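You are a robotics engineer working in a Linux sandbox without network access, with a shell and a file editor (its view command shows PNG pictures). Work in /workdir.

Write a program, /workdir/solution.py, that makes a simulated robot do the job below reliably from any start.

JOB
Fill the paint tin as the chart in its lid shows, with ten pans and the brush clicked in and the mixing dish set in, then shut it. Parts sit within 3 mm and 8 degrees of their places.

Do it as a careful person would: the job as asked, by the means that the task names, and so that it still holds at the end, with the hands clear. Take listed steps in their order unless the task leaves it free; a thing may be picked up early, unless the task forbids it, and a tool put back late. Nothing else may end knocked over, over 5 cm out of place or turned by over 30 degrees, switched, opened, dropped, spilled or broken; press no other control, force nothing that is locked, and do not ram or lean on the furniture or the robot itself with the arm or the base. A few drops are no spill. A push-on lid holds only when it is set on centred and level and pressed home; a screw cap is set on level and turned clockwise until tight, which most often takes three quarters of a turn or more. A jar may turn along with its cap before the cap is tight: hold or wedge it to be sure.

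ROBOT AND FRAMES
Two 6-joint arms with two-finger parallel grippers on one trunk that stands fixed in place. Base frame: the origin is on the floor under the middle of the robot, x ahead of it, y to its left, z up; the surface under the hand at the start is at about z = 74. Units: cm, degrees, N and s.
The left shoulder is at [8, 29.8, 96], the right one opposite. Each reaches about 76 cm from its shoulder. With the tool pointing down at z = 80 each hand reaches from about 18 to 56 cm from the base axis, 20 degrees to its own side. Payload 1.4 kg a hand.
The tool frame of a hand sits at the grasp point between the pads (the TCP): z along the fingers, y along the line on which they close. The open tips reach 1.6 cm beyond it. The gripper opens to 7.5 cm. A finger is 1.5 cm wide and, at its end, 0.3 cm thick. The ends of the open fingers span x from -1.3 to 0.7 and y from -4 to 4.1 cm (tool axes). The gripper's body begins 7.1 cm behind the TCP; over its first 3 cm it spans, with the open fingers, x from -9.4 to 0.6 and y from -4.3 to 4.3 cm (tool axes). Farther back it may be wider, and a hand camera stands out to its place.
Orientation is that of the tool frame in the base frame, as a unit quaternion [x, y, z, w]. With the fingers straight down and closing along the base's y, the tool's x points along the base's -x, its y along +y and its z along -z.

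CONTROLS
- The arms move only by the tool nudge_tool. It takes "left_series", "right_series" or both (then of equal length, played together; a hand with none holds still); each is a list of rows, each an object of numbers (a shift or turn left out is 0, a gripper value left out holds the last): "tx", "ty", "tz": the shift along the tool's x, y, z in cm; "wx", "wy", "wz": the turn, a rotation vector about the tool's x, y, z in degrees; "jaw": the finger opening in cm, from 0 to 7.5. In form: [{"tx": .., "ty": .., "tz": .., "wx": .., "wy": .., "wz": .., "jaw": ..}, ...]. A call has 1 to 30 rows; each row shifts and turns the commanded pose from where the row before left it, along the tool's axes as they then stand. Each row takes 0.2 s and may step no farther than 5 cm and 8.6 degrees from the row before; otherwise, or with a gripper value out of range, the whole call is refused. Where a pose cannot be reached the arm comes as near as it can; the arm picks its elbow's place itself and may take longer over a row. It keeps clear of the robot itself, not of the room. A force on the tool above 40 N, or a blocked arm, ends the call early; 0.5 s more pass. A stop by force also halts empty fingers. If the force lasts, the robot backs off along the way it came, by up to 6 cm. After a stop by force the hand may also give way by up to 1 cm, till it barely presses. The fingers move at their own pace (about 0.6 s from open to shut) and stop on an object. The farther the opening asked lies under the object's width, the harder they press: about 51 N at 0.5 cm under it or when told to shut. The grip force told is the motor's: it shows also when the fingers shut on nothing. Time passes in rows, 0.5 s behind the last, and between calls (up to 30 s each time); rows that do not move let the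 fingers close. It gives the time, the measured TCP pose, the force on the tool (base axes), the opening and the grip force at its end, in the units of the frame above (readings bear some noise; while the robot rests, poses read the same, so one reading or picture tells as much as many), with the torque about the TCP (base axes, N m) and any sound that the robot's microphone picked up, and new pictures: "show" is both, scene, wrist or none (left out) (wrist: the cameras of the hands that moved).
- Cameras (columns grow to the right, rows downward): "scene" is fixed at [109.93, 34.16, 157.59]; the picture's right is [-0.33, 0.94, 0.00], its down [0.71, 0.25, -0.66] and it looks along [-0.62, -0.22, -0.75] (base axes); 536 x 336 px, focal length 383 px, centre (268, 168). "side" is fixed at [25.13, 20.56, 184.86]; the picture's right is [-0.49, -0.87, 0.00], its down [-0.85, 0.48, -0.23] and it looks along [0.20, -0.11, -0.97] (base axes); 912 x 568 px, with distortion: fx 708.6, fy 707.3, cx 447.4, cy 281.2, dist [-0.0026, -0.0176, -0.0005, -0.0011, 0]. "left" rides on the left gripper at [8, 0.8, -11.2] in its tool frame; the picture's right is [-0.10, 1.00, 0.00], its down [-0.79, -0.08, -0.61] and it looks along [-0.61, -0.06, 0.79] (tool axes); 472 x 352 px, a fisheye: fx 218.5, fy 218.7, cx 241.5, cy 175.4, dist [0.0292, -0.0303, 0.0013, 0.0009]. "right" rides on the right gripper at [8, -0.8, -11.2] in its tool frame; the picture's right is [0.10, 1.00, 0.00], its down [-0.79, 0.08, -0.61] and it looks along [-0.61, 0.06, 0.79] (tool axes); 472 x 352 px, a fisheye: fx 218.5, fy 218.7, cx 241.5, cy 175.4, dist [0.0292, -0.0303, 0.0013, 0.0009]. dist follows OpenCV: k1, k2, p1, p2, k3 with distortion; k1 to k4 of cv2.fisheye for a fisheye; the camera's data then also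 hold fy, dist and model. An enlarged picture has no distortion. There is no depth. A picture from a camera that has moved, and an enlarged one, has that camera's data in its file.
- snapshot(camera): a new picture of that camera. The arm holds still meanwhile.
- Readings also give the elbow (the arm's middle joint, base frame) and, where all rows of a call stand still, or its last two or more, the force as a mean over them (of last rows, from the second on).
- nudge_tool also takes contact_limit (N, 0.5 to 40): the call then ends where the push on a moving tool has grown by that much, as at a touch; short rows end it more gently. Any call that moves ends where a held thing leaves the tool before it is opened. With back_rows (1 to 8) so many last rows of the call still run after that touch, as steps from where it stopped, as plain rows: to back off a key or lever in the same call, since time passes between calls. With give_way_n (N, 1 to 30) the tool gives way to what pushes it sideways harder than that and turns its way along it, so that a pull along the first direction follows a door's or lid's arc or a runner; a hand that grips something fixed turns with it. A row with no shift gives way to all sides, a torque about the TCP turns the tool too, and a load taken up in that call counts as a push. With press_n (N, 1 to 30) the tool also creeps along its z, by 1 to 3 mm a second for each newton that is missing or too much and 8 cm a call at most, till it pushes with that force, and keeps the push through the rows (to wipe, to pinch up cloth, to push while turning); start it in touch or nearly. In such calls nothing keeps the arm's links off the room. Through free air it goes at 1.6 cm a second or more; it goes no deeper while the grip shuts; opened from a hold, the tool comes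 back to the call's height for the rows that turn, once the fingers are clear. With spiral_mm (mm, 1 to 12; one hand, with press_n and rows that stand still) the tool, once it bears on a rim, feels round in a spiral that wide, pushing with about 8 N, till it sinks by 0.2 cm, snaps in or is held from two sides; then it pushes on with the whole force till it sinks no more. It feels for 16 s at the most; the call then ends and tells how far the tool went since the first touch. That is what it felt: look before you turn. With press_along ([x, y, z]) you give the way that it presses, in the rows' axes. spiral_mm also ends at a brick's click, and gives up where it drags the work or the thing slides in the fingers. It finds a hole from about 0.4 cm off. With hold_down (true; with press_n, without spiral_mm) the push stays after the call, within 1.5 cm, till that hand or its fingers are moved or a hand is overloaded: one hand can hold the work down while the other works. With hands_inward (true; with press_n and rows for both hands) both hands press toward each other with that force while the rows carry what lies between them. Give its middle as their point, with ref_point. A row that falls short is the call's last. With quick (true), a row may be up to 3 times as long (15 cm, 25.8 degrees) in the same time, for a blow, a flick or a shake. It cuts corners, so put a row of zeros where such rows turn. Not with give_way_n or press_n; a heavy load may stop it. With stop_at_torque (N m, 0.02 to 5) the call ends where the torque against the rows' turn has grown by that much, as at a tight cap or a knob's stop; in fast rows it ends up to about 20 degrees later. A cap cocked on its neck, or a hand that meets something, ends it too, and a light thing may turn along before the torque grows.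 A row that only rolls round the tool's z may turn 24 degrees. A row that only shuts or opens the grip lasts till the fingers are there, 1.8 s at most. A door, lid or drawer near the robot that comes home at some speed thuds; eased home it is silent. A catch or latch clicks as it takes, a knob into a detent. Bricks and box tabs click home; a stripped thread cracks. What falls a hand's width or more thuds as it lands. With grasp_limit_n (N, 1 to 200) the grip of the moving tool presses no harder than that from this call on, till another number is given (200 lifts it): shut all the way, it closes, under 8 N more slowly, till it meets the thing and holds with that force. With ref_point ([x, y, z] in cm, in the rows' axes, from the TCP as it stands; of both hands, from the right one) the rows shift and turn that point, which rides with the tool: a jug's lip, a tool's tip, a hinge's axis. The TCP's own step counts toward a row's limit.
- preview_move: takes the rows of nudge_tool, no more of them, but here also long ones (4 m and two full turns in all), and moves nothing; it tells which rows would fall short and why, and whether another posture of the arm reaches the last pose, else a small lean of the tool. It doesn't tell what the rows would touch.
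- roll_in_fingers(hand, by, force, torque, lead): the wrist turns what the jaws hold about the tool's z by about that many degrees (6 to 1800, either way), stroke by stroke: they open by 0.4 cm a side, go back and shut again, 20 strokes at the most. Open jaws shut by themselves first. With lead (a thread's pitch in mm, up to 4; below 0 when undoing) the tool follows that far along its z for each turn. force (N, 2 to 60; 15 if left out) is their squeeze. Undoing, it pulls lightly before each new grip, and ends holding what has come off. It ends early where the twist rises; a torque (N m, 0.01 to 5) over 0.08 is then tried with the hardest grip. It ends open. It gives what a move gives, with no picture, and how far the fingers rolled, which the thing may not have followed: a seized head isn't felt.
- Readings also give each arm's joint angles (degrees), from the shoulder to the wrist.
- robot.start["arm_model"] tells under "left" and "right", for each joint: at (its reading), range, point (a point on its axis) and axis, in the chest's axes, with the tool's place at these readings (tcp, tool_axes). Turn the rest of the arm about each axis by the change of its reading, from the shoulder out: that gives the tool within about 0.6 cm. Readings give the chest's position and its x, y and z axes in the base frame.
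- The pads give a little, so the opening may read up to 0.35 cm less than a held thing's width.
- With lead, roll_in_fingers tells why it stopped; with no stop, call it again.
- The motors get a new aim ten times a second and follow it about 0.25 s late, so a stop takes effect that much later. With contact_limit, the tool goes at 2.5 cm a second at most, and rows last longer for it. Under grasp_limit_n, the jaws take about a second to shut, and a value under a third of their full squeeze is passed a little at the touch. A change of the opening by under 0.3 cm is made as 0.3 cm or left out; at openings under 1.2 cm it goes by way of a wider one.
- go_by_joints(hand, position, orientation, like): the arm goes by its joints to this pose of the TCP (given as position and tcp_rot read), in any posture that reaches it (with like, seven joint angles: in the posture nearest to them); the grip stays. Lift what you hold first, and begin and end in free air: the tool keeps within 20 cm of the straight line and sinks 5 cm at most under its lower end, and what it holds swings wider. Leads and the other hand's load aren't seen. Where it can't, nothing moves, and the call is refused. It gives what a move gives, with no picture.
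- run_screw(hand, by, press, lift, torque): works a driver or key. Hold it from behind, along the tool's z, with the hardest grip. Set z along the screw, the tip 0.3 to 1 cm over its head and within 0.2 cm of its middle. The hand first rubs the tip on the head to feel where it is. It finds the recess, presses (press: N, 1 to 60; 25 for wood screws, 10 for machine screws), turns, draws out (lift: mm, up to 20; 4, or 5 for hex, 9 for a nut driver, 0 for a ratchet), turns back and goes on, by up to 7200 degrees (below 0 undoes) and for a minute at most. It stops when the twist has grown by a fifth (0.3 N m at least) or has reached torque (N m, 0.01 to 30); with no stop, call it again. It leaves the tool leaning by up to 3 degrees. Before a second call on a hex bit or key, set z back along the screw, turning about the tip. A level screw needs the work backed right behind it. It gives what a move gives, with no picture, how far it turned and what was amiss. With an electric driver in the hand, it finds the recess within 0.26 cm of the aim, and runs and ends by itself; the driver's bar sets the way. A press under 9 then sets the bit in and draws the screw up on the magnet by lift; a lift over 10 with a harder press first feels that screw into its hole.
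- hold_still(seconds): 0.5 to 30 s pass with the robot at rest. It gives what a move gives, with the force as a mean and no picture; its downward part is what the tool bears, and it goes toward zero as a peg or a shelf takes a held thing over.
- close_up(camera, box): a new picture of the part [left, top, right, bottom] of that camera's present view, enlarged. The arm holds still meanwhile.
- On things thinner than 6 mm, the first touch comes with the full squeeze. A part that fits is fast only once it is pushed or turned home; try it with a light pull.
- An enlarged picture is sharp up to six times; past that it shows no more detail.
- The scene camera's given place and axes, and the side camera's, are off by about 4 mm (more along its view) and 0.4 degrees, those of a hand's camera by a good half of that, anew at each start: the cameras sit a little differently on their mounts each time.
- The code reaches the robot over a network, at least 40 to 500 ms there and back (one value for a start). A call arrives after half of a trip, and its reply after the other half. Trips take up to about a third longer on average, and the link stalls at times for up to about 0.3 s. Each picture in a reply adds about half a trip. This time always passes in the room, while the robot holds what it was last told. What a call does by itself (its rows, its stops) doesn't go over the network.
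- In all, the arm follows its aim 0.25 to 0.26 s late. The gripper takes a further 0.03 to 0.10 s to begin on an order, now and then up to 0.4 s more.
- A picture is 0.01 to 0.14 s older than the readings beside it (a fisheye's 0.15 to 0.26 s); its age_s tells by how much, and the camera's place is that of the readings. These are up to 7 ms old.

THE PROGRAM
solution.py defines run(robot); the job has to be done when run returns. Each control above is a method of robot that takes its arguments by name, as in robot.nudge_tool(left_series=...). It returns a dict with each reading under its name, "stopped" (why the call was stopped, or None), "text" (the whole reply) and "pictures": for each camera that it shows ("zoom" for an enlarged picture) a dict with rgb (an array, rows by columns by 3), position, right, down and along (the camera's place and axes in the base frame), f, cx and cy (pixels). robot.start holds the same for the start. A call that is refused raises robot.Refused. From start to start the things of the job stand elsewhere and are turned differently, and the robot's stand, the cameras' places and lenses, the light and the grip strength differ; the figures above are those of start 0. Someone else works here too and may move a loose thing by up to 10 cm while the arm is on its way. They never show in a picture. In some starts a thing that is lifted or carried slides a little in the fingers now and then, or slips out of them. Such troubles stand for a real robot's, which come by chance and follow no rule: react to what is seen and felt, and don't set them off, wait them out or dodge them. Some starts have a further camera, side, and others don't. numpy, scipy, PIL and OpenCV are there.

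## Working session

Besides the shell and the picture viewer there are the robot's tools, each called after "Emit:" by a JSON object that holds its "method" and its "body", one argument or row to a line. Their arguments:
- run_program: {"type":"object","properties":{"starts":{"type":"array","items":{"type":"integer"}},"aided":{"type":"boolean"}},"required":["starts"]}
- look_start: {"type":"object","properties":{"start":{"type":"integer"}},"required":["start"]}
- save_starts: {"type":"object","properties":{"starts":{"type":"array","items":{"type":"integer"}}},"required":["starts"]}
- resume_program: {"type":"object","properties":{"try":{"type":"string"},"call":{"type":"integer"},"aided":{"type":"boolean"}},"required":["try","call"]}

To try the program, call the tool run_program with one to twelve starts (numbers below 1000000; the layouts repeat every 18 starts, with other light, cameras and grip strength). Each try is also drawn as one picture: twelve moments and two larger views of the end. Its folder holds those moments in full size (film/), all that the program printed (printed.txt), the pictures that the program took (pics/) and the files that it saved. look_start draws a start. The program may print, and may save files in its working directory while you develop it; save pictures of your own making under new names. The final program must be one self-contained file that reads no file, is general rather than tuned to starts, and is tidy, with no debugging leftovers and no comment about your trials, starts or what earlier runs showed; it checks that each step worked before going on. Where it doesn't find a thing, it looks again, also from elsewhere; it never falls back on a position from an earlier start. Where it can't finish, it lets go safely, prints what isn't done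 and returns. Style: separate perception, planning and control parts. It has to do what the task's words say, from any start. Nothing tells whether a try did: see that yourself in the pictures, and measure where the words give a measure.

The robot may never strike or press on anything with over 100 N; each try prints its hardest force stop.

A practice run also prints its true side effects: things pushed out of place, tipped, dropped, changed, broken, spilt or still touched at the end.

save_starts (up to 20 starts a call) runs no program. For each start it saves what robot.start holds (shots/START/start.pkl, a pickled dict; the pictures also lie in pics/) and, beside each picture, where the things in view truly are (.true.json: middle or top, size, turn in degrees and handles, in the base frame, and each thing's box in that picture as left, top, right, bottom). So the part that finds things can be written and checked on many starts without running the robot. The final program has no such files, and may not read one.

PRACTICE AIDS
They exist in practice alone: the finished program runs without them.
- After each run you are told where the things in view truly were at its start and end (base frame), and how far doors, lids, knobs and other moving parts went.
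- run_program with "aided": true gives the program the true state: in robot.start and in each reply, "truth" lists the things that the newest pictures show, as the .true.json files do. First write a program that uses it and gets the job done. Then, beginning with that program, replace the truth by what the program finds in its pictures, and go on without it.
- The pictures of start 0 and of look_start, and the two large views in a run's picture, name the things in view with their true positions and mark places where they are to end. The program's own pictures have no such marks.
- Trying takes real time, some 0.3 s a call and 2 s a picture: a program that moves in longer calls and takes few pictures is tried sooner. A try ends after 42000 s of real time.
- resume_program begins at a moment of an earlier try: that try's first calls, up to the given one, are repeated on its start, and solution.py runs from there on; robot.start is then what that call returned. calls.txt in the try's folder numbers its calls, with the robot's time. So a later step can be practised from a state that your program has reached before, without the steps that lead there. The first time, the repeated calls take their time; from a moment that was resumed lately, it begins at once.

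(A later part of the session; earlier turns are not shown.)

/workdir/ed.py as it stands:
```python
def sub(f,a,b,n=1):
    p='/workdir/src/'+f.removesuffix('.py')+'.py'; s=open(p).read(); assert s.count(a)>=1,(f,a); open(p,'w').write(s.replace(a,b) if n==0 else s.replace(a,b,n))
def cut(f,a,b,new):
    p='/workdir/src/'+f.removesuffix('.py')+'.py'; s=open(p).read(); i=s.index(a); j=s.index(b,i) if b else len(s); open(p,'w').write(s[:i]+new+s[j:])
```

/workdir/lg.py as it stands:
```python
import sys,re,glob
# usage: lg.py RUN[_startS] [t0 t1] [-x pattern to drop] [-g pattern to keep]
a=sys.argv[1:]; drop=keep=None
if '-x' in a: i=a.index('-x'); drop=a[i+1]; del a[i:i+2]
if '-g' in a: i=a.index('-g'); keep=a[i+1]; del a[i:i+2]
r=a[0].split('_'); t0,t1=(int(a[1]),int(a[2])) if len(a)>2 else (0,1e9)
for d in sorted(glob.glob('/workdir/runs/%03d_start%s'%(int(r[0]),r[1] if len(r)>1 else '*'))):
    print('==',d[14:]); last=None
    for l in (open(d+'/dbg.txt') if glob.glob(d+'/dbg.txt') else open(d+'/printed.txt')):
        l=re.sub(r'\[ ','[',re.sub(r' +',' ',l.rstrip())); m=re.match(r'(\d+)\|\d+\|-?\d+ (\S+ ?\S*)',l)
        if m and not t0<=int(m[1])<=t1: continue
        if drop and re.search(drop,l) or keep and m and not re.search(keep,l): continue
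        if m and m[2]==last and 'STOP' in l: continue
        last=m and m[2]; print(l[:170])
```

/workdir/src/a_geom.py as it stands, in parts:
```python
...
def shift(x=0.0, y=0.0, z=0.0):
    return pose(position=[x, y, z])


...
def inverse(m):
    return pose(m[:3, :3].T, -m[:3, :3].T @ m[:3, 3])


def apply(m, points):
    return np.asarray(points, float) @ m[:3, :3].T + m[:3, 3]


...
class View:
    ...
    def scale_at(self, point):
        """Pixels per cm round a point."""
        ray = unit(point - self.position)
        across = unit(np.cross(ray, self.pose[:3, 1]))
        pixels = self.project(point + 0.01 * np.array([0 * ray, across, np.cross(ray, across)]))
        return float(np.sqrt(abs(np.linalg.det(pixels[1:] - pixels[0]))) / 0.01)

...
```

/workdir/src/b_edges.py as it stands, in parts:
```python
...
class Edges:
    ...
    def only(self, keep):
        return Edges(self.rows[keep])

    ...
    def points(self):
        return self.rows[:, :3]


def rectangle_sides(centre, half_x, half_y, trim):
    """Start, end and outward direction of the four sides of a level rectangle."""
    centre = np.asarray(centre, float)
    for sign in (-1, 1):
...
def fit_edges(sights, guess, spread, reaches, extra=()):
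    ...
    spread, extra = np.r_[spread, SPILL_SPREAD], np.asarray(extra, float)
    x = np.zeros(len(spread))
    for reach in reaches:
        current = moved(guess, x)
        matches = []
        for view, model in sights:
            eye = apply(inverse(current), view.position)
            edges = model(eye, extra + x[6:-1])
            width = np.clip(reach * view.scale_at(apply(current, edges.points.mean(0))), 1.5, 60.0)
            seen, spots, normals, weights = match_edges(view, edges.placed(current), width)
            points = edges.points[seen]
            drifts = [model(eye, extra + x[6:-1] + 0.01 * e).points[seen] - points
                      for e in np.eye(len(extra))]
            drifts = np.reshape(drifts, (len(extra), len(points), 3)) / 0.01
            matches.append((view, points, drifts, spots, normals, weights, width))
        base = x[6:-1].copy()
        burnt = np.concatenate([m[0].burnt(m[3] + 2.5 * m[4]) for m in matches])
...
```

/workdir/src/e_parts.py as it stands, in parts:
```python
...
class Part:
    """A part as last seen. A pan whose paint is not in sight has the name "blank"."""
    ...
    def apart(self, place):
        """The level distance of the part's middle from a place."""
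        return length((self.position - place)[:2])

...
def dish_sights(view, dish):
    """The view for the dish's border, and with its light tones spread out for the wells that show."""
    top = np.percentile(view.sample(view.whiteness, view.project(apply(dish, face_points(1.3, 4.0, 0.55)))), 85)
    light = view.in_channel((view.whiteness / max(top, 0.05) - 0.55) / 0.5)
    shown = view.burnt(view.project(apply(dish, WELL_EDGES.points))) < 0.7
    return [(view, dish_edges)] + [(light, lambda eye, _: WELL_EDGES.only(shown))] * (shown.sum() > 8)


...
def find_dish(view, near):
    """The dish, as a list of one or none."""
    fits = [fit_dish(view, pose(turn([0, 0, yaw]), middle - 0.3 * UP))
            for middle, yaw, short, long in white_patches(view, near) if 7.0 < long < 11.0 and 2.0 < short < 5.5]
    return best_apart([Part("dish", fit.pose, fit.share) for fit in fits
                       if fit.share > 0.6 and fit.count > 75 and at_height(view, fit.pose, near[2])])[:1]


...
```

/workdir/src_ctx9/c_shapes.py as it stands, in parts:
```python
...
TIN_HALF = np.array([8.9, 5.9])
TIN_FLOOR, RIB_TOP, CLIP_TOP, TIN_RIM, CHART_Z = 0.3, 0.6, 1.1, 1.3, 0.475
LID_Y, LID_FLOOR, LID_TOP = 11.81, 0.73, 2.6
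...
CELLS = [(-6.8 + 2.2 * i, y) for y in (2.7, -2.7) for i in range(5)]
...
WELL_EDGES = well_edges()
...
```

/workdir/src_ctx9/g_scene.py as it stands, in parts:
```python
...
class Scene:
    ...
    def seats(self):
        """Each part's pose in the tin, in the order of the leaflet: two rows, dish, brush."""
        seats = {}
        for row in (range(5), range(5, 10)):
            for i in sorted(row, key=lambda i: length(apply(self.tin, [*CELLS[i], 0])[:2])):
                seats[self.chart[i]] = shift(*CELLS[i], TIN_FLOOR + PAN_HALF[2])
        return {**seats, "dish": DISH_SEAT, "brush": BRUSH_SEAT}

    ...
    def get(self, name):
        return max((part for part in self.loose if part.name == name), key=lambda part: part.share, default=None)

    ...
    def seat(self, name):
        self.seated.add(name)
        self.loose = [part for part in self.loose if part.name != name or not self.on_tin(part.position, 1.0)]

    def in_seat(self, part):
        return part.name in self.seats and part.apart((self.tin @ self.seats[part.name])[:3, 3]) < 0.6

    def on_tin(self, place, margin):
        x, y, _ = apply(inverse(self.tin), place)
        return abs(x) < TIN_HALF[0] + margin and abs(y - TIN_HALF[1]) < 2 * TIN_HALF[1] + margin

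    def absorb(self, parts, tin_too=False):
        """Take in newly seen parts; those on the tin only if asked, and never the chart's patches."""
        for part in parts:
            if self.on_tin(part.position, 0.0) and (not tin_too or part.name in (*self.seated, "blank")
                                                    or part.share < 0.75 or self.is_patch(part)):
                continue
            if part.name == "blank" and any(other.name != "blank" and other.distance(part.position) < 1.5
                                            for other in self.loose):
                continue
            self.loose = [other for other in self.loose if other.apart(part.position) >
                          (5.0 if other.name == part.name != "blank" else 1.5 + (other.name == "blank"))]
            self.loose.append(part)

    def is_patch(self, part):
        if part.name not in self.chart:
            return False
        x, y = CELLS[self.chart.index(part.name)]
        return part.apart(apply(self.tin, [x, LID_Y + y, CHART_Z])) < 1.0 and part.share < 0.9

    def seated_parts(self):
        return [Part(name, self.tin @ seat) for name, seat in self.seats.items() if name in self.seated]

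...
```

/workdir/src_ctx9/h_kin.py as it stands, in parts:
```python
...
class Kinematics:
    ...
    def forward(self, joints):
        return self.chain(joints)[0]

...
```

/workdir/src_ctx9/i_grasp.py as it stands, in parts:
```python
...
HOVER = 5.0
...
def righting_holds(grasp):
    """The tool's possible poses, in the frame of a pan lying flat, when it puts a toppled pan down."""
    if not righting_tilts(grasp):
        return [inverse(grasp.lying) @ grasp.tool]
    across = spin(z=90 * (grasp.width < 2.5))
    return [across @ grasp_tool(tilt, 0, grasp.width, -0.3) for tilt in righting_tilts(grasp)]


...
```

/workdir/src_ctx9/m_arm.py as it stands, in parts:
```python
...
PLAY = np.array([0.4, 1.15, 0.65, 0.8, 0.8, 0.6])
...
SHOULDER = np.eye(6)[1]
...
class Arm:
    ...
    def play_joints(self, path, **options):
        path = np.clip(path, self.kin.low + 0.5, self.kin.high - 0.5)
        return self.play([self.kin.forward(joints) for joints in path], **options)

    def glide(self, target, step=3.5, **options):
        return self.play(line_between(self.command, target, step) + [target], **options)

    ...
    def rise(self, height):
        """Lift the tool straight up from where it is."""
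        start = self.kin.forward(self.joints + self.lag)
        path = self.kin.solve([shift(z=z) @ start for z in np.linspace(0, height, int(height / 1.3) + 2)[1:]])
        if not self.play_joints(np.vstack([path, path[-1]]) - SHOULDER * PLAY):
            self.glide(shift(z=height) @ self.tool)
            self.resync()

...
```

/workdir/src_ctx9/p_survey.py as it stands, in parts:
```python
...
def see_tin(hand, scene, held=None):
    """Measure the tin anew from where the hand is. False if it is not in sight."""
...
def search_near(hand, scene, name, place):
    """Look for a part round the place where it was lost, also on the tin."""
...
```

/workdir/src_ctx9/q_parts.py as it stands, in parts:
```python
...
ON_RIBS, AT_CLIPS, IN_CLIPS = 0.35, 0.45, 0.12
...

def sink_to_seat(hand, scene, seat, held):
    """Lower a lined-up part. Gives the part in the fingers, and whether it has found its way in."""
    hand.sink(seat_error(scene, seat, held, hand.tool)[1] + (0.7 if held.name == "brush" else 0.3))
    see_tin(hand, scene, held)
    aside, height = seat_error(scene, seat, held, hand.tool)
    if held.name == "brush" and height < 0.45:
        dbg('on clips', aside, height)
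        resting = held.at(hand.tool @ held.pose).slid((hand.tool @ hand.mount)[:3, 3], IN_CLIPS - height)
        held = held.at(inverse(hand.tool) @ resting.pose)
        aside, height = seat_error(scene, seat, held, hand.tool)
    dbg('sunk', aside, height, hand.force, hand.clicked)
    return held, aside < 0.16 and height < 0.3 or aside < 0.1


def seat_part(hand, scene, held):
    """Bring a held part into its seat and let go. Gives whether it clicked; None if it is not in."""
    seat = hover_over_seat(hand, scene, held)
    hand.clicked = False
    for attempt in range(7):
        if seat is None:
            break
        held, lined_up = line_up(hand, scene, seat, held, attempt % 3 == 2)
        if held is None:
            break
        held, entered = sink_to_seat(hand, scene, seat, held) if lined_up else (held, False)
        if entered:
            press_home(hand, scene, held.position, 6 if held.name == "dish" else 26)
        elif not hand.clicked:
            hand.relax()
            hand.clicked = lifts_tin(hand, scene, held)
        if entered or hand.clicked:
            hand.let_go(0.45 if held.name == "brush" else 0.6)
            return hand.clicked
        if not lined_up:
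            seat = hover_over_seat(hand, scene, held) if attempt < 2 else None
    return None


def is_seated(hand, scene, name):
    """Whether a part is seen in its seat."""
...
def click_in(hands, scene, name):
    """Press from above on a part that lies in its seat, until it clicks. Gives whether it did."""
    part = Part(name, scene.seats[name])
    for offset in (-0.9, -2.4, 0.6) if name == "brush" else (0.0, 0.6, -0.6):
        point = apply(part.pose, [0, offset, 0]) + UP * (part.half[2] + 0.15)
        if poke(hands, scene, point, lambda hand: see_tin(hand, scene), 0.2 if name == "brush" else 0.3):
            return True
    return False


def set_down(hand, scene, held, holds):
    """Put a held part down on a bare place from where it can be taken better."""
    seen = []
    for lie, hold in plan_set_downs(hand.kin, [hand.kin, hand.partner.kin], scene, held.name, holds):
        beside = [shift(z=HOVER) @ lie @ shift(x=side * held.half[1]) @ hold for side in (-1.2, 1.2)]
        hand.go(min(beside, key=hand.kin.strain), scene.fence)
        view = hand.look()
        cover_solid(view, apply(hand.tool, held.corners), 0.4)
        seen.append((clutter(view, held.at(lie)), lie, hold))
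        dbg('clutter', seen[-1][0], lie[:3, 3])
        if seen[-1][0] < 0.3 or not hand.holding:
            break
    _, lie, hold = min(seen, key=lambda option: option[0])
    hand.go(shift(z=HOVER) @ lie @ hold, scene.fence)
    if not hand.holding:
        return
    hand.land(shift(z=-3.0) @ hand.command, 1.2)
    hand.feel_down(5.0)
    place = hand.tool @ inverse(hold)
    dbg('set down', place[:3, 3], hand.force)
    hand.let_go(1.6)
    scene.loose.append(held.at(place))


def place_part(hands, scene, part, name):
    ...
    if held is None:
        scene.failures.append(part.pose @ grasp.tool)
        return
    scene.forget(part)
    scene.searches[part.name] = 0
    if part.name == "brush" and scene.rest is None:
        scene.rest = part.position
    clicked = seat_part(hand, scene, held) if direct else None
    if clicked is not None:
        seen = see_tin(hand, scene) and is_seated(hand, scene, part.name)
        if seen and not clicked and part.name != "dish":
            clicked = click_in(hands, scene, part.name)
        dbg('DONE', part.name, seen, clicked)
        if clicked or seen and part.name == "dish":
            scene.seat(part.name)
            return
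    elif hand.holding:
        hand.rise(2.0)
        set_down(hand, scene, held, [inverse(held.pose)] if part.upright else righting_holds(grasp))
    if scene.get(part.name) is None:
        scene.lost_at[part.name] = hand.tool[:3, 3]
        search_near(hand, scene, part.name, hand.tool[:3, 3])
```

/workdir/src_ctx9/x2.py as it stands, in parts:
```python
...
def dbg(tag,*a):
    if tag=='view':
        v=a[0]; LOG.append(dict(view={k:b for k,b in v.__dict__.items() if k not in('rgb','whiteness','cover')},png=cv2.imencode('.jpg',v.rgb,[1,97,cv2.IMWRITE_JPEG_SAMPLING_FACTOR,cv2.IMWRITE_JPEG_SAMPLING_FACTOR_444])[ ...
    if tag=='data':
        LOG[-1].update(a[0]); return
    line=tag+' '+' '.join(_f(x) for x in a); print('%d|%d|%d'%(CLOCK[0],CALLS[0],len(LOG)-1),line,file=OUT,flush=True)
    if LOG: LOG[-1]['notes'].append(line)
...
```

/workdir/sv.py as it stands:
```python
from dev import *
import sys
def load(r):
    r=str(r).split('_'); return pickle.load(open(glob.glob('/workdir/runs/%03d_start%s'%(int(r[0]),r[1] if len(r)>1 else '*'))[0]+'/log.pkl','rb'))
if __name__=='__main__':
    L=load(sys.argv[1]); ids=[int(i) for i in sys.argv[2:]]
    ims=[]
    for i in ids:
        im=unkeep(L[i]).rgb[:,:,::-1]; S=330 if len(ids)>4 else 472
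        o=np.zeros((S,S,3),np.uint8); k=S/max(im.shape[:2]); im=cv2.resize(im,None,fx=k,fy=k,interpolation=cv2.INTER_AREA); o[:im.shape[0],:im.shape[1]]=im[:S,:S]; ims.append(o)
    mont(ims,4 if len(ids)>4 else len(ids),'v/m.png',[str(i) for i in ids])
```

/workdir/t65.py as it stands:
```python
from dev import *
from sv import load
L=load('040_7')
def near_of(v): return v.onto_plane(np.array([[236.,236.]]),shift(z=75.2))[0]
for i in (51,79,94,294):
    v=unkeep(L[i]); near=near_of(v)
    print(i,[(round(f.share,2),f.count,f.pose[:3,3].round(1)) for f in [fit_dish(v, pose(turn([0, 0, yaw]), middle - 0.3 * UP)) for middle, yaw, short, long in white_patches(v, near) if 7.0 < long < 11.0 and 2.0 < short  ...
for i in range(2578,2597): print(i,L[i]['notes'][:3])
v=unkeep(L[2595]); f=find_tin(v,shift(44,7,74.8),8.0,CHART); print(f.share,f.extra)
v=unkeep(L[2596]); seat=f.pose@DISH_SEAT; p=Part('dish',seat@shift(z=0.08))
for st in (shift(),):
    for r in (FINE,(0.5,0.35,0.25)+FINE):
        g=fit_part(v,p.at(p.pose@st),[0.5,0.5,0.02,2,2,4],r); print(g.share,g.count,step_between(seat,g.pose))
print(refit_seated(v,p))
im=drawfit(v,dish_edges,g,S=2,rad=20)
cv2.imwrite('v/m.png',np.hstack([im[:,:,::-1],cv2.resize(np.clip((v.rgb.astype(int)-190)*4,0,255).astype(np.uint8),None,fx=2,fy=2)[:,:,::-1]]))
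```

View /workdir/v/m.png

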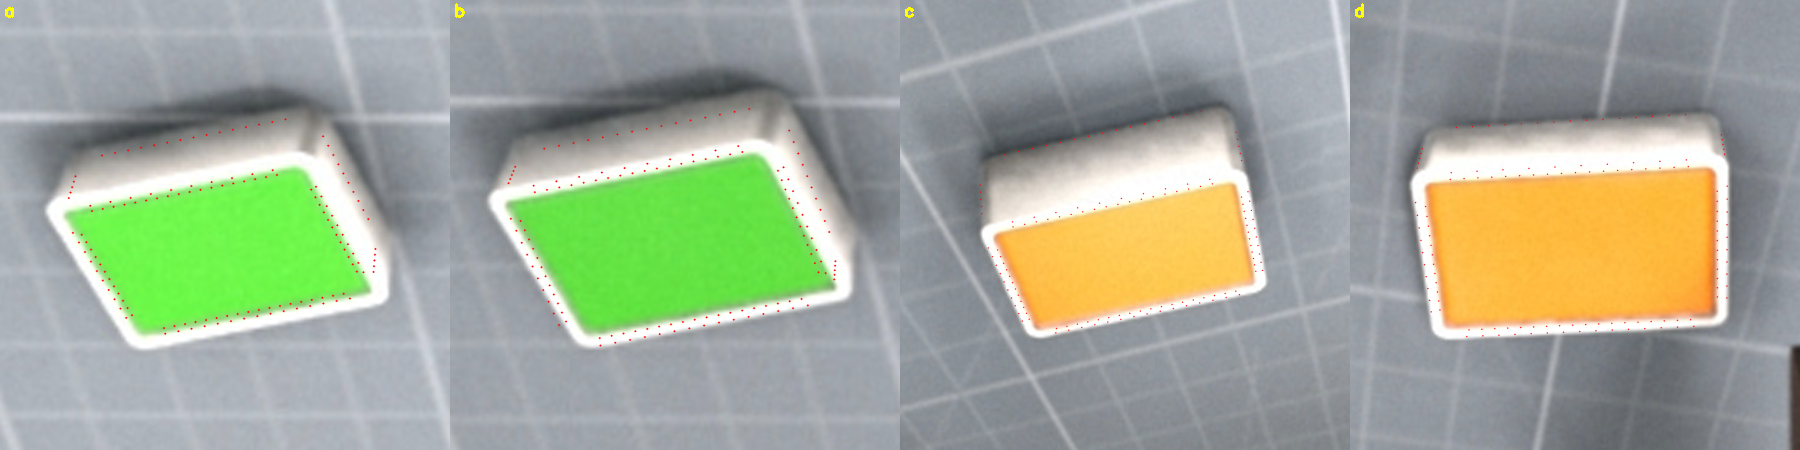

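```bash
cd /workdir && cat > e1.py <<'EOF'
from ed import *
sub('e_parts','''    return [(view, dish_edges)] + [(light, lambda eye, _: WELL_EDGES.only(shown))] * (shown.sum() > 8)''',
'''    return [(view, dish_edges), (light, lambda eye, _: WELL_EDGES.only(shown))]''')
sub('b_edges','''view.scale_at(apply(current, edges.points.mean(0)))''','''view.scale_at(apply(current, edges.middle))''')
sub('b_edges','''        return self.rows[:, :3]
''','''        return self.rows[:, :3]

    @property
    def middle(self):
        return self.points.sum(0) / max(len(self.rows), 1)
''')
EOF
python3 e1.py; python3 t65.py
```

```text
51 [(np.float64(1.0), 78, array([46.1, 36.9, 75.2])), (np.float64(1.0), 78, array([46.1, 36.9, 75.2]))]
79 [(np.float64(1.0), 78, array([46.1, 37. , 75.2])), (np.float64(1.0), 78, array([46.1, 37. , 75.2]))]
94 [(np.float64(1.0), 78, array([45.3, 37.9, 75.5])), (np.float64(1.0), 78, array([45.3, 37.9, 75.5]))]
294 [(np.float64(1.0), 78, array([45.7, 36.9, 75.6])), (np.float64(1.0), 78, array([45.7, 36.9, 75.6]))]
2578 ['PART dish 0 dish [47.25 36.29 75.09]']
2579 ['hover dish ((dish 0.60)) [0.21 1.12 0.38 2.43 0.05 3.32]', 'plan 0.06 4 0.00 3.00 True']
2580 ['take (0.70 10.36 [ 0.19 -0.27 -1.26  0.28  0.21  0.1 ])']
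2581 ['take (0.68 0.24 [ 0.04 -0.03 -0.03  0.22  0.31  0.05])', 'gripped 2.88 56.90']
2582 ['see tin None']
2583 ['see tin (0.74 258 [-1.24  0.1  -0.09  1.66  0.74 -0.41] [-1.1])']
2584 ['see tin (0.77 183 [-0.28 -0.72 -0.13 -0.84  1.1   0.46] [-1.12])', 'line up 0.04']
2585 ['held (0.51 [ 0.01  0.01  0.04  0.2   0.23 -0.14])']
2586 ['see tin None']
2587 ['see tin None']
2588 ['see tin (0.70 131 [-0.36  0.04  0.1   0.02  0.3  -0.04] [-2.72])', 'pull 1.06 1.00']
2589 ['see tin (0.73 155 [-0.01  0.15 -0.    0.14  0.2  -0.19] [-3.18])', 'line up 0.07']
2590 ['held (0.58 [ 0.   -0.01 -0.02 -0.1  -0.06 -0.01])']
2591 ['see tin (0.72 136 [ 0.07  0.02  0.25  0.01 -1.09 -0.12] [-5.94])', 'line up 0.03']
2592 ['held (0.58 [-0.   -0.   -0.   -0.05  0.13 -0.01])']
2593 ['see tin (0.69 133 [ 0.02 -0.03  0.02 -0.04 -0.32 -0.01] [-6.51])']
2594 ['see tin None', 'sunk 0.11 0.06 [-5.1  1.3  2.4] False', 'press 6 [-2.2  0.2  7. ] False']
2595 ['see tin (0.76 171 [-0.01 -0.02 -0.08  0.28 -0.4   0.48] [-3.39])']
2596 ['seated dish None', 'DONE dish False False']
0.9066666666666666 [0.19]
0.5045871559633027 55 [ 0.022  0.096  0.089 -0.069  1.418 -0.146]
0.5045871559633027 55 [ 0.022  0.096  0.089 -0.067  1.418 -0.146]
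<dev.Part object at 0x7f23f8a551d0>
```

View /workdir/v/m.png

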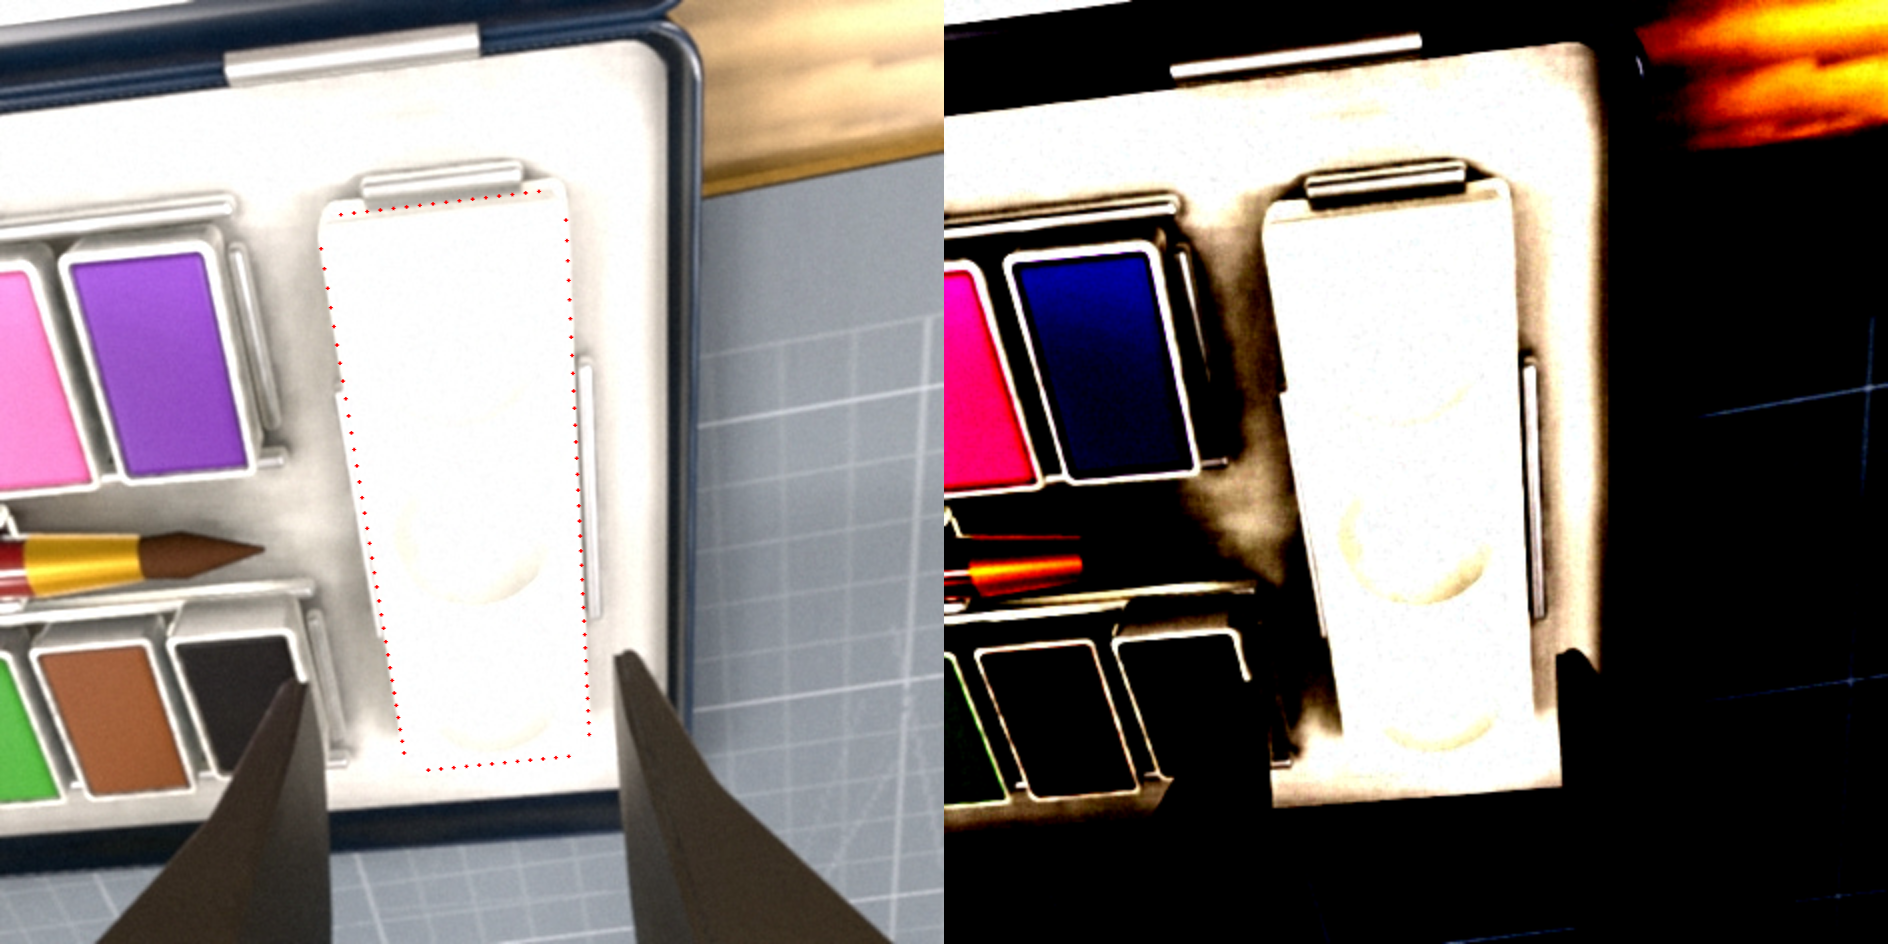

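```bash
cd /workdir && cat > e1.py <<'EOF'
from ed import *
sub('e_parts','fit.count > 75 and at_height','fit.count > 62 and at_height')
# on-tin absorption
sub('g_scene','''        """Take in newly seen parts; those on the tin only if asked, and never the chart's patches."""
        for part in parts:
            if self.on_tin(part.position, 0.0) and (not tin_too or part.name in (*self.seated, "blank")
                                                    or part.share < 0.75 or self.is_patch(part)):
                continue
''','''        """Take in newly seen parts; those on the tin only if asked."""
        for part in parts:
            if self.on_tin(part.position, 0.0) and not (tin_too and self.is_stray(part)):
                continue
''')
cut('g_scene','    def is_patch(self, part):','    def seated_parts','''    def is_stray(self, part):
        """Whether what is seen on the tin is a loose part, and neither a seated one nor a patch of the chart."""
        if part.name in (*self.seated, "blank") or any(part.apart(other.position) < 0.8 for other in self.seated_parts()):
            return False
        if apply(inverse(self.tin), part.position)[1] < TIN_HALF[1]:
            return True
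        patches = [apply(self.tin, [x, LID_Y + y, CHART_Z]) for (x, y), name in zip(CELLS, self.chart) if name == part.name]
        return part.share > (0.9 if any(part.apart(patch) < 1.0 for patch in patches) else 0.75)

''')
# acceptance
sub('q_parts','''def sink_to_seat(hand, scene, seat, held):
    """Lower a lined-up part. Gives the part in the fingers, and whether it has found its way in."""''',
'''def sink_to_seat(hand, scene, seat, held, allowed):
    """Lower a lined-up part. Gives the part in the fingers, and whether it seems to have found its way in."""''')
sub('q_parts','return held, aside < 0.16 and height < 0.3 or aside < 0.1','return held, aside < allowed and height < 0.3 or aside < 0.1')
sub('q_parts','''        held, entered = sink_to_seat(hand, scene, seat, held) if lined_up else (held, False)''',
'''        held, entered = sink_to_seat(hand, scene, seat, held, 0.16 + 0.03 * attempt) if lined_up else (held, False)''')
sub('q_parts','''if name == "brush" else (0.0, 0.6, -0.6):''','''if name == "brush" else (0.0, 0.0):''')
sub('q_parts','''        beside = [shift(z=HOVER) @ lie @ shift(x=side * held.half[1]) @ hold for side in (-1.2, 1.2)]''',
'''        beside = [shift(z=HOVER) @ lie @ hold @ shift(-1.5, side * held.half[1]) for side in (-1.2, 1.2)]''')
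cut('q_parts','    if clicked is not None:\n        seen =',None,'''    if clicked is not None:
        settle(hands, hand, scene, part.name, clicked)
        return
    if hand.holding:
        hand.rise(2.0)
        set_down(hand, scene, held, [inverse(held.pose)] if part.upright else righting_holds(grasp))
    if scene.get(part.name) is None:
        scene.lost_at[part.name] = hand.tool[:3, 3]
        search_near(hand, scene, part.name, hand.tool[:3, 3])
''')
sub('q_parts','''def set_down(hand''','''def settle(hands, hand, scene, name, clicked):
    """See to a part that was let go in its seat: it counts as seated, or else as loose where it lies."""
    seen = see_tin(hand, scene) and is_seated(hand, scene, name)
    place = scene.tin @ shift(z=ON_RIBS) @ scene.seats[name]
    if name == "dish":
        home = seen or not search_near(hand, scene, name, place[:3, 3]) or scene.in_seat(scene.get(name))
    else:
        home = clicked or seen and click_in(hands, scene, name)
    dbg('DONE', name, seen, home)
    if home:
        scene.seat(name)
    elif scene.get(name) is None:
        scene.lost_at[name] = place[:3, 3]
        scene.loose.append(Part(name, scene.tin @ shift(z=ON_RIBS) @ scene.seats[name]))


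def set_down(hand''')
sub('m_arm','''        """Lift the tool straight up from where it is."""
        start = self.kin.forward(self.joints + self.lag)
''','''        """Lift the tool straight up from where it is."""
        start, goal = self.kin.forward(self.joints + self.lag), self.tool[2, 3] + height
''')
sub('m_arm','''        if not self.play_joints(np.vstack([path, path[-1]]) - SHOULDER * PLAY):
            self.glide(shift(z=height) @ self.tool)
''','''        if not self.play_joints(np.vstack([path, path[-1]]) - SHOULDER * PLAY) or self.tool[2, 3] < goal - 2.0:
            dbg('RISE', goal - self.tool[2, 3])
            self.command = self.tool.copy()
            self.glide(shift(z=height) @ self.tool)
''')
EOF
python3 e1.py && sed -n '/^def settle/,/^def set_down/p' src/q_parts.py; cat sm.py; python3 lg.py 040_9 -g 'LID|swing|pinch|firm|swung|left lid|pushed|STOP|drag' | tail -60 | cut -c1-200
```

```text
def settle(hands, hand, scene, name, clicked):
    """See to a part that was let go in its seat: it counts as seated, or else as loose where it lies."""
    seen = see_tin(hand, scene) and is_seated(hand, scene, name)
    place = scene.tin @ shift(z=ON_RIBS) @ scene.seats[name]
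    if name == "dish":
        home = seen or not search_near(hand, scene, name, place[:3, 3]) or scene.in_seat(scene.get(name))
    else:
        home = clicked or seen and click_in(hands, scene, name)
    dbg('DONE', name, seen, home)
    if home:
        scene.seat(name)
    elif scene.get(name) is None:
        scene.lost_at[name] = place[:3, 3]
        scene.loose.append(Part(name, scene.tin @ shift(z=ON_RIBS) @ scene.seats[name]))


def set_down(hand, scene, held, holds):
# summary of a run: per part time/attempts, stops, lid steps
import sys,re,glob
r=sys.argv[1].split('_')
for d in sorted(glob.glob('/workdir/runs/%03d_start%s'%(int(r[0]),r[1] if len(r)>1 else '*'))):
    out=[]; cur=None; t0=0; ev=''
    for l in open(d+'/dbg.txt'):
        m=re.match(r'(\d+)\|\d+\|-?\d+ (.*)',l)
        if not m: continue
        t,w=int(m[1]),m[2].split()
        if w[0]=='PART':
            if w[1]!=cur: cur,t0,ev=w[1],t,''
            ev+='b' if w[3]=='blank' else '.'
        elif w[0]=='sunk': ev+='s'
        elif w[:2]==['set','down']: ev+='D'
        elif w[0]=='pull': ev+='U'*(float(w[1])>=.7 and float(w[2])<=.25*float(w[1]))
        elif w[:2]==['held','None']: ev+='N'
        elif w[0]=='STOP': ev+='B' if 'blocked' in l else 'R' if 'None' in w[2] else 'F'; out+=['[%d FORCE]'%t]*(ev[-1]=='F')
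        elif w[0]=='poke': ev+='p'*(not ev.endswith('p'))
        elif w[0]=='drag': out.append('[drag@%d%s]'%(t,' None'*(w[1]=='None')))
        elif w[0]=='DONE': out.append('%s@%d %s%s%s'%(cur[:3],t,ev,'' if w[2]=='True' else '?','' if w[3]=='True' or cur=='dish' else '!')); ev=''
        elif w[0] in('CHECK','FILLED','MISSING') and '()' not in w[1]: out.append('[%d %s]'%(t,m[2][:60]))
        elif w[0]=='LID': out.append('%s@%d%s'%(w[1],t,ev)); ev=''
        elif w[:2]==['left','lid']: out.append('lid='+w[2][1:])
        elif w[0]=='TROUBLE': out.append('[TROUBLE %d]'%t)
    print(d[14:],'|',' '.join(out),'|',open(d+'/printed.txt').read().strip()[-100:])
== 040_start9
1337|766|284 STOP nudge_tool None (right hand out of reach, approached as far as the arm can: row 9 (row 9: the arm can't take that pose from thi) [27. 77. 0. 15. 79. 81.
2604|1481|524 LID open False
2608|1486|527 drag (0 [4.56 17.55 2.36] [2.77 0.69 -0.02 0.54 -1.5 27.95])
2620|1491|529 pinch [-0.06 -0.56 1.07]
2623|1493|530 pinch [-0.08 -0.25 0.03]
2625|1494|530 pinched 0.24
2636|1501|531 swing 6.41 0 [8.75 11.81 2.29] 30 90.00
2645|1506|533 pinch [-0.18 -0.42 1.44]
2648|1508|534 pinch [0.2 -0.04 0.17]
2652|1510|535 pinch [0.11 0.21 0.05]
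2654|1511|535 pinched 0.20
2658|1513|536 firm [-0.35 0.11 0.57 -0.79 -0.88 0.18] 0.20 [-6.6 2.4 -2.5] (55.10 ((54.00 8.70 75.70) 115.00 2))
2664|1515|536 swung [0.03 0.34 0.52 -1.49 -0.19 -0.2 ] 0.27 [-4.6 0. -2.2] (74.10 ((54.20 9.00 75.90) 114.00 3))
2671|1518|536 left lid (0.00 ((54.10 9.00 75.40) 114.00 0))
2677|1522|538 LID open False
2677|1522|538 swing 7.29 0 [8.75 11.59 2.38] 40 90.00
2686|1527|540 pinch [-0.25 -0.2 1.25]
2689|1529|541 pinch [-0.11 -0.17 0.03]
2691|1530|541 pinched 0.20
2695|1532|542 firm [-0.1 0.18 0.4 -0.56 -0.63 0.26] 0.20 [-5.9 0.1 -2.1] (43.40 ((54.20 8.80 75.70) 115.00 2))
2700|1534|542 swung [0.15 0.22 0.36 -0.76 -0.12 -0.01] 0.24 [-8.8 2. -3.4] (74.20 ((54.20 8.90 75.80) 114.00 3))
2708|1537|542 left lid (0.00 ((54.20 8.90 75.40) 114.00 0))
2713|1541|544 LID open False
2717|1548|549 drag (0 [4.84 -5.75 2.26] [2.76 0.69 0.05 -0.06 -1.79 27.94])
2729|1553|551 pinch [-0.28 -0.37 1.29]
2732|1555|552 pinch [-0.15 -0.07 0.15]
2735|1557|553 pinch [0.17 0.41 0.88]
2739|1559|554 pinch [0.05 -0.18 -0.17]
2741|1560|554 pinched 0.27
2752|1567|555 swing 2.51 0 [8.75 11.81 2.29] 20 100.00
2762|1572|557 pinch [-0.28 0.07 1.12]
2765|1574|558 pinch [-0.04 -0.21 0.05]
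2767|1575|558 pinched 0.20
2773|1577|559 firm [-1.08 0.38 0.39 -1.31 -2.66 -0.31] 0.20 [-8.4 -0.7 0.1] (85.70 ((53.80 10.30 75.60) 138.00 1))
2777|1579|559 swung [-1.77 -0.55 0.44 1.36 -4.28 3.25] 0.24 [-11. 0.1 -0.2] (116.90 ((54.10 9.60 75.40) 141.00 0))
2786|1582|559 left lid (177.50 ((54.30 9.40 75.40) 142.00 0))
2792|1585|560 LID down False
2813|1598|563 LID down True
```

```bash
cd /workdir && cat > t66.py <<'EOF'
import glob,re
for d in sorted(glob.glob('runs/03[129]_*')+glob.glob('runs/04*')):
    try: L=[re.sub(r'^\S+ ','',l).strip() for l in open(d+'/dbg.txt') if l.strip()]
    except: continue
    s=''
    for l in L:
        if l.startswith('swing'): s=l
        elif l.startswith(('firm','swung')): s+=' | %s %s'%(l.split()[0],re.search(r'\(([-\d.]+) \(',l)[1])
        elif l.startswith('STOP') and s: s+=' STOP:'+('F' if 'force' in l else 'B' if 'blocked' in l else 'R')
        elif l.startswith('left lid'): print(d[5:],s,'->',re.search(r'\(([-\d.]+) \(',l)[1]); s=''
EOF
python3 t66.py; cat src/h_kin.py | sed -n 1,114p
```

```text
032_start3 swing 3.85 1 [-3.69 17.55  2.29] 0 100.00 | firm 100.70 STOP:R -> 100.50
032_start4 swing 8.34 0 [-3.69 17.55  2.29] 0 90.00 | firm 80.60 -> 79.70
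032_start5 swing 6.57 1 [ 8.75 11.81  2.29] 30 90.00 | firm 52.50 STOP:R | swung 0.00 -> 0.00
032_start5 swing 6.42 1 [ 8.75 11.81  2.29] 30 90.00 | firm 54.10 STOP:R | swung 0.00 -> 0.00
032_start5 swing 2.11 0 [ 8.75 11.43  2.38] 0 100.00 | firm 98.10 -> 94.60
039_start1 swing 2.78 0 [ 8.75 11.59  2.38] 10 100.00 | firm 84.10 | swung 89.40 -> 89.40
039_start8 swing 6.56 0 [ 8.75 11.44  2.43] 50 100.00 | firm 41.70 STOP:R | swung 0.00 -> 0.00
039_start8 swing 12.01 0 [ 8.75 11.44  2.43] 50 90.00 | firm 35.90 STOP:R | swung 85.80 -> 85.80
040_start10 swing 6.69 1 [ 3.69 17.55  2.29] 0 100.00 | firm 97.60 -> 97.70
040_start11 swing 6.40 0 [-8.75 11.81  2.29] 30 90.00 | firm 51.90 | swung 74.10 -> 0.00
040_start11 swing 6.42 0 [-8.75 14.31  2.29] 30 90.00 | firm 50.70 | swung 76.70 -> 0.00
040_start11 swing 3.84 1 [-8.75 11.26  2.43] 0 90.00 | firm 91.50 STOP:R -> 92.10
040_start6 swing 2.56 0 [-8.75 11.81  2.29] 20 100.00 | firm 77.00 | swung 98.00 -> 98.10
040_start9 swing 6.41 0 [ 8.75 11.81  2.29] 30 90.00 | firm 55.10 | swung 74.10 -> 0.00
040_start9 swing 7.29 0 [ 8.75 11.59  2.38] 40 90.00 | firm 43.40 | swung 74.20 -> 0.00
040_start9 swing 2.51 0 [ 8.75 11.81  2.29] 20 100.00 | firm 85.70 | swung 116.90 -> 177.50
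# =============================================================================
# Planning: the arm's kinematics
# =============================================================================

MOVING_JOINTS = [0, 1, 3, 4, 5, 6]
SQUARE_POSTURE = np.array([0.0, 0.0, 90.0, 90.0, 90.0, 0.0])
DOWN = np.diag([-1.0, 1.0, -1.0])
LEAST_BEND = 19.0

# The plate that carries the arms: its upper front corner from the left shoulder, its depth and thickness.
PLATE_CORNER, PLATE_DEPTH, PLATE_THICKNESS = np.array([10.0, 13.4, -10.0]), 24.0, 6.0

# Balls (x, y, z, radius) in the tool's frame round the fingers, the gripper, the camera and its line of sight.
HAND_BALLS = np.array([[x, y, z, radius] for x, z, radius in ((-1.2, -2.0, 1.2), (-1.4, -8.6, 2.5), (-7.4, -8.6, 2.5))
                       for y in (-2.3, 2.3)] + [[-4.4, 0.0, -14.0, 3.5], [9.5, 0.0, -13.5, 2.5]]
                      + [[0.72 * back, 0.0, -back, 0.0] for back in (4.0, 7.0, 9.5)])


def hand_turn(yaw, tilt=0.0):
    """The tool pointing down, turned about the vertical, its tips swung away from its camera."""
    return turn([0, 0, yaw]) @ turn([0, -tilt, 0]) @ DOWN


class Kinematics:
    """One arm's forward and inverse kinematics, from the model that the robot gives.

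    The joints are: swivel, shoulder, elbow, wrist pitch, wrist yaw and roll.
    """

    def __init__(self, start, hand):
        model = start["arm_model"][hand]
        chest = pose(np.array(start["chest axes"]).T, start["chest position"])
        self.home = np.array(model["at"])[MOVING_JOINTS]
        self.low, self.high = np.array(model["range"])[MOVING_JOINTS].T
        self.points = apply(chest, np.array(model["point"])[MOVING_JOINTS])
        self.axes = unit(np.array(model["axis"])[MOVING_JOINTS] @ chest[:3, :3].T)
        u, _, vt = np.linalg.svd(np.array(model["tool_axes"]).T)
        self.tool = chest @ pose(u @ vt, model["tcp"])

        tool, points, axes = self.chain(SQUARE_POSTURE)
        self.shoulder = np.r_[points[0, :2], points[1, 2]]
        self.facing = heading(points[3] - points[0])
        ahead = turn([0, 0, self.facing])[:, 0]
        wrist = np.r_[points[5, :2], points[4, 2]]
        self.wrist = apply(inverse(tool), wrist)
        self.offset = (points[1] - points[0]) @ ahead
        self.links = [length(b - a) for a, b in zip(points[1:4], [*points[2:4], wrist])]
        self.plate = np.abs(self.shoulder) + PLATE_CORNER
        self.straight = 90.0 - angle_between(points[3] - points[2], UP)
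        self.signs = np.sign([axes[0, 2], axes[4] @ ahead, axes[5] @ tool[:3, 2]])

    def chain(self, joints):
        """The tool's pose, and a point on and the direction of each joint's axis."""
        rotation, offset = np.eye(3), np.zeros(3)
        points, axes = np.empty((6, 3)), np.empty((6, 3))
        for i in range(6):
            points[i], axes[i] = rotation @ self.points[i] + offset, rotation @ self.axes[i]
            rotation = rotation @ turn(self.axes[i] * (joints[i] - self.home[i]))
            offset = points[i] - rotation @ self.points[i]
        return pose(rotation, offset) @ self.tool, points, axes

    def forward(self, joints):
        return self.chain(joints)[0]

    def jacobian(self, joints, point=None):
        """The shift of the TCP, or of a given point, per degree of each joint."""
        tool, points, axes = self.chain(joints)
        return np.radians(np.cross(axes, (tool[:3, 3] if point is None else point) - points)).T

    def solve(self, tools):
        """The joints, elbow up, for one pose or many; too far a pose gives a straight arm."""
        tools = np.asarray(tools)
        wrist = tools[..., :3, :3] @ self.wrist + tools[..., :3, 3] - self.shoulder
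        swivel = np.arctan2(wrist[..., 1], wrist[..., 0])

        def in_plane(v):
            c, s = np.cos(swivel), np.sin(swivel)
            return v[..., 0] * c + v[..., 1] * s, v[..., 1] * c - v[..., 0] * s, v[..., 2]

        out, side, up = in_plane(tools[..., :3, 2])
        pitch, yaw = np.arctan2(out, up) % (2 * np.pi), np.arcsin(np.clip(side, -1, 1))
        out, side, up = in_plane(tools[..., :3, 1])
        roll = np.arctan2(up * np.sin(pitch) - out * np.cos(pitch),
                          side * np.cos(yaw) - (out * np.sin(pitch) + up * np.cos(pitch)) * np.sin(yaw))
        upper, fore, hand = self.links
        out = np.hypot(wrist[..., 0], wrist[..., 1]) - self.offset - hand * np.sin(pitch)
        up = wrist[..., 2] - hand * np.cos(pitch)
        bend = np.arccos(np.clip((out ** 2 + up ** 2 - upper ** 2 - fore ** 2) / (2 * upper * fore), -1, 1))
        lift = np.arctan2(out, up) - np.arctan2(fore * np.sin(bend), upper + fore * np.cos(bend))
        swivel, lift, bend, pitch, yaw, roll = np.degrees([swivel, lift, bend, pitch, yaw, roll])
        elbow = bend + self.straight
        return np.stack([self.signs[0] * (swivel - self.facing), lift, elbow, pitch - lift - elbow,
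                         90.0 + self.signs[1] * yaw, self.signs[2] * roll], -1)

    def reaches(self, tool):
        joints = self.solve(tool)
        return bool(np.all(joints > self.low + 1.0) and np.all(joints < self.high - 1.0) and joints[2] > LEAST_BEND - 3.0)

    def off_plate(self, points):
        """How far points are from the plate that carries the arms, and from the space under it."""
        return np.linalg.norm(np.maximum(np.abs(points) - self.plate, 0.0), axis=-1)

    def clearance(self, tools):
        """How far the hand keeps from the plate."""
        return (self.off_plate(carried(tools, HAND_BALLS[:, :3])) - HAND_BALLS[:, 3]).min(-1)

    def strain(self, tools):
        """A cost for poses near the arm's limits or near the plate; infinite for those beyond them."""
        joints, clearance = self.solve(tools), self.clearance(tools)
        margin = np.minimum(joints - self.low, self.high - joints).min(-1)
        elbow = joints[..., 2]
        cost = (np.maximum(10.0 - margin, 0.0) / 4 + (np.maximum(42.0 - elbow, 0.0) / 12) ** 2
                + 1.6 * np.maximum(3.0 - clearance, 0.0) ** 2)
        return np.where((margin > 3.0) & (elbow > LEAST_BEND) & (clearance > 0.3), cost, np.inf)
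```

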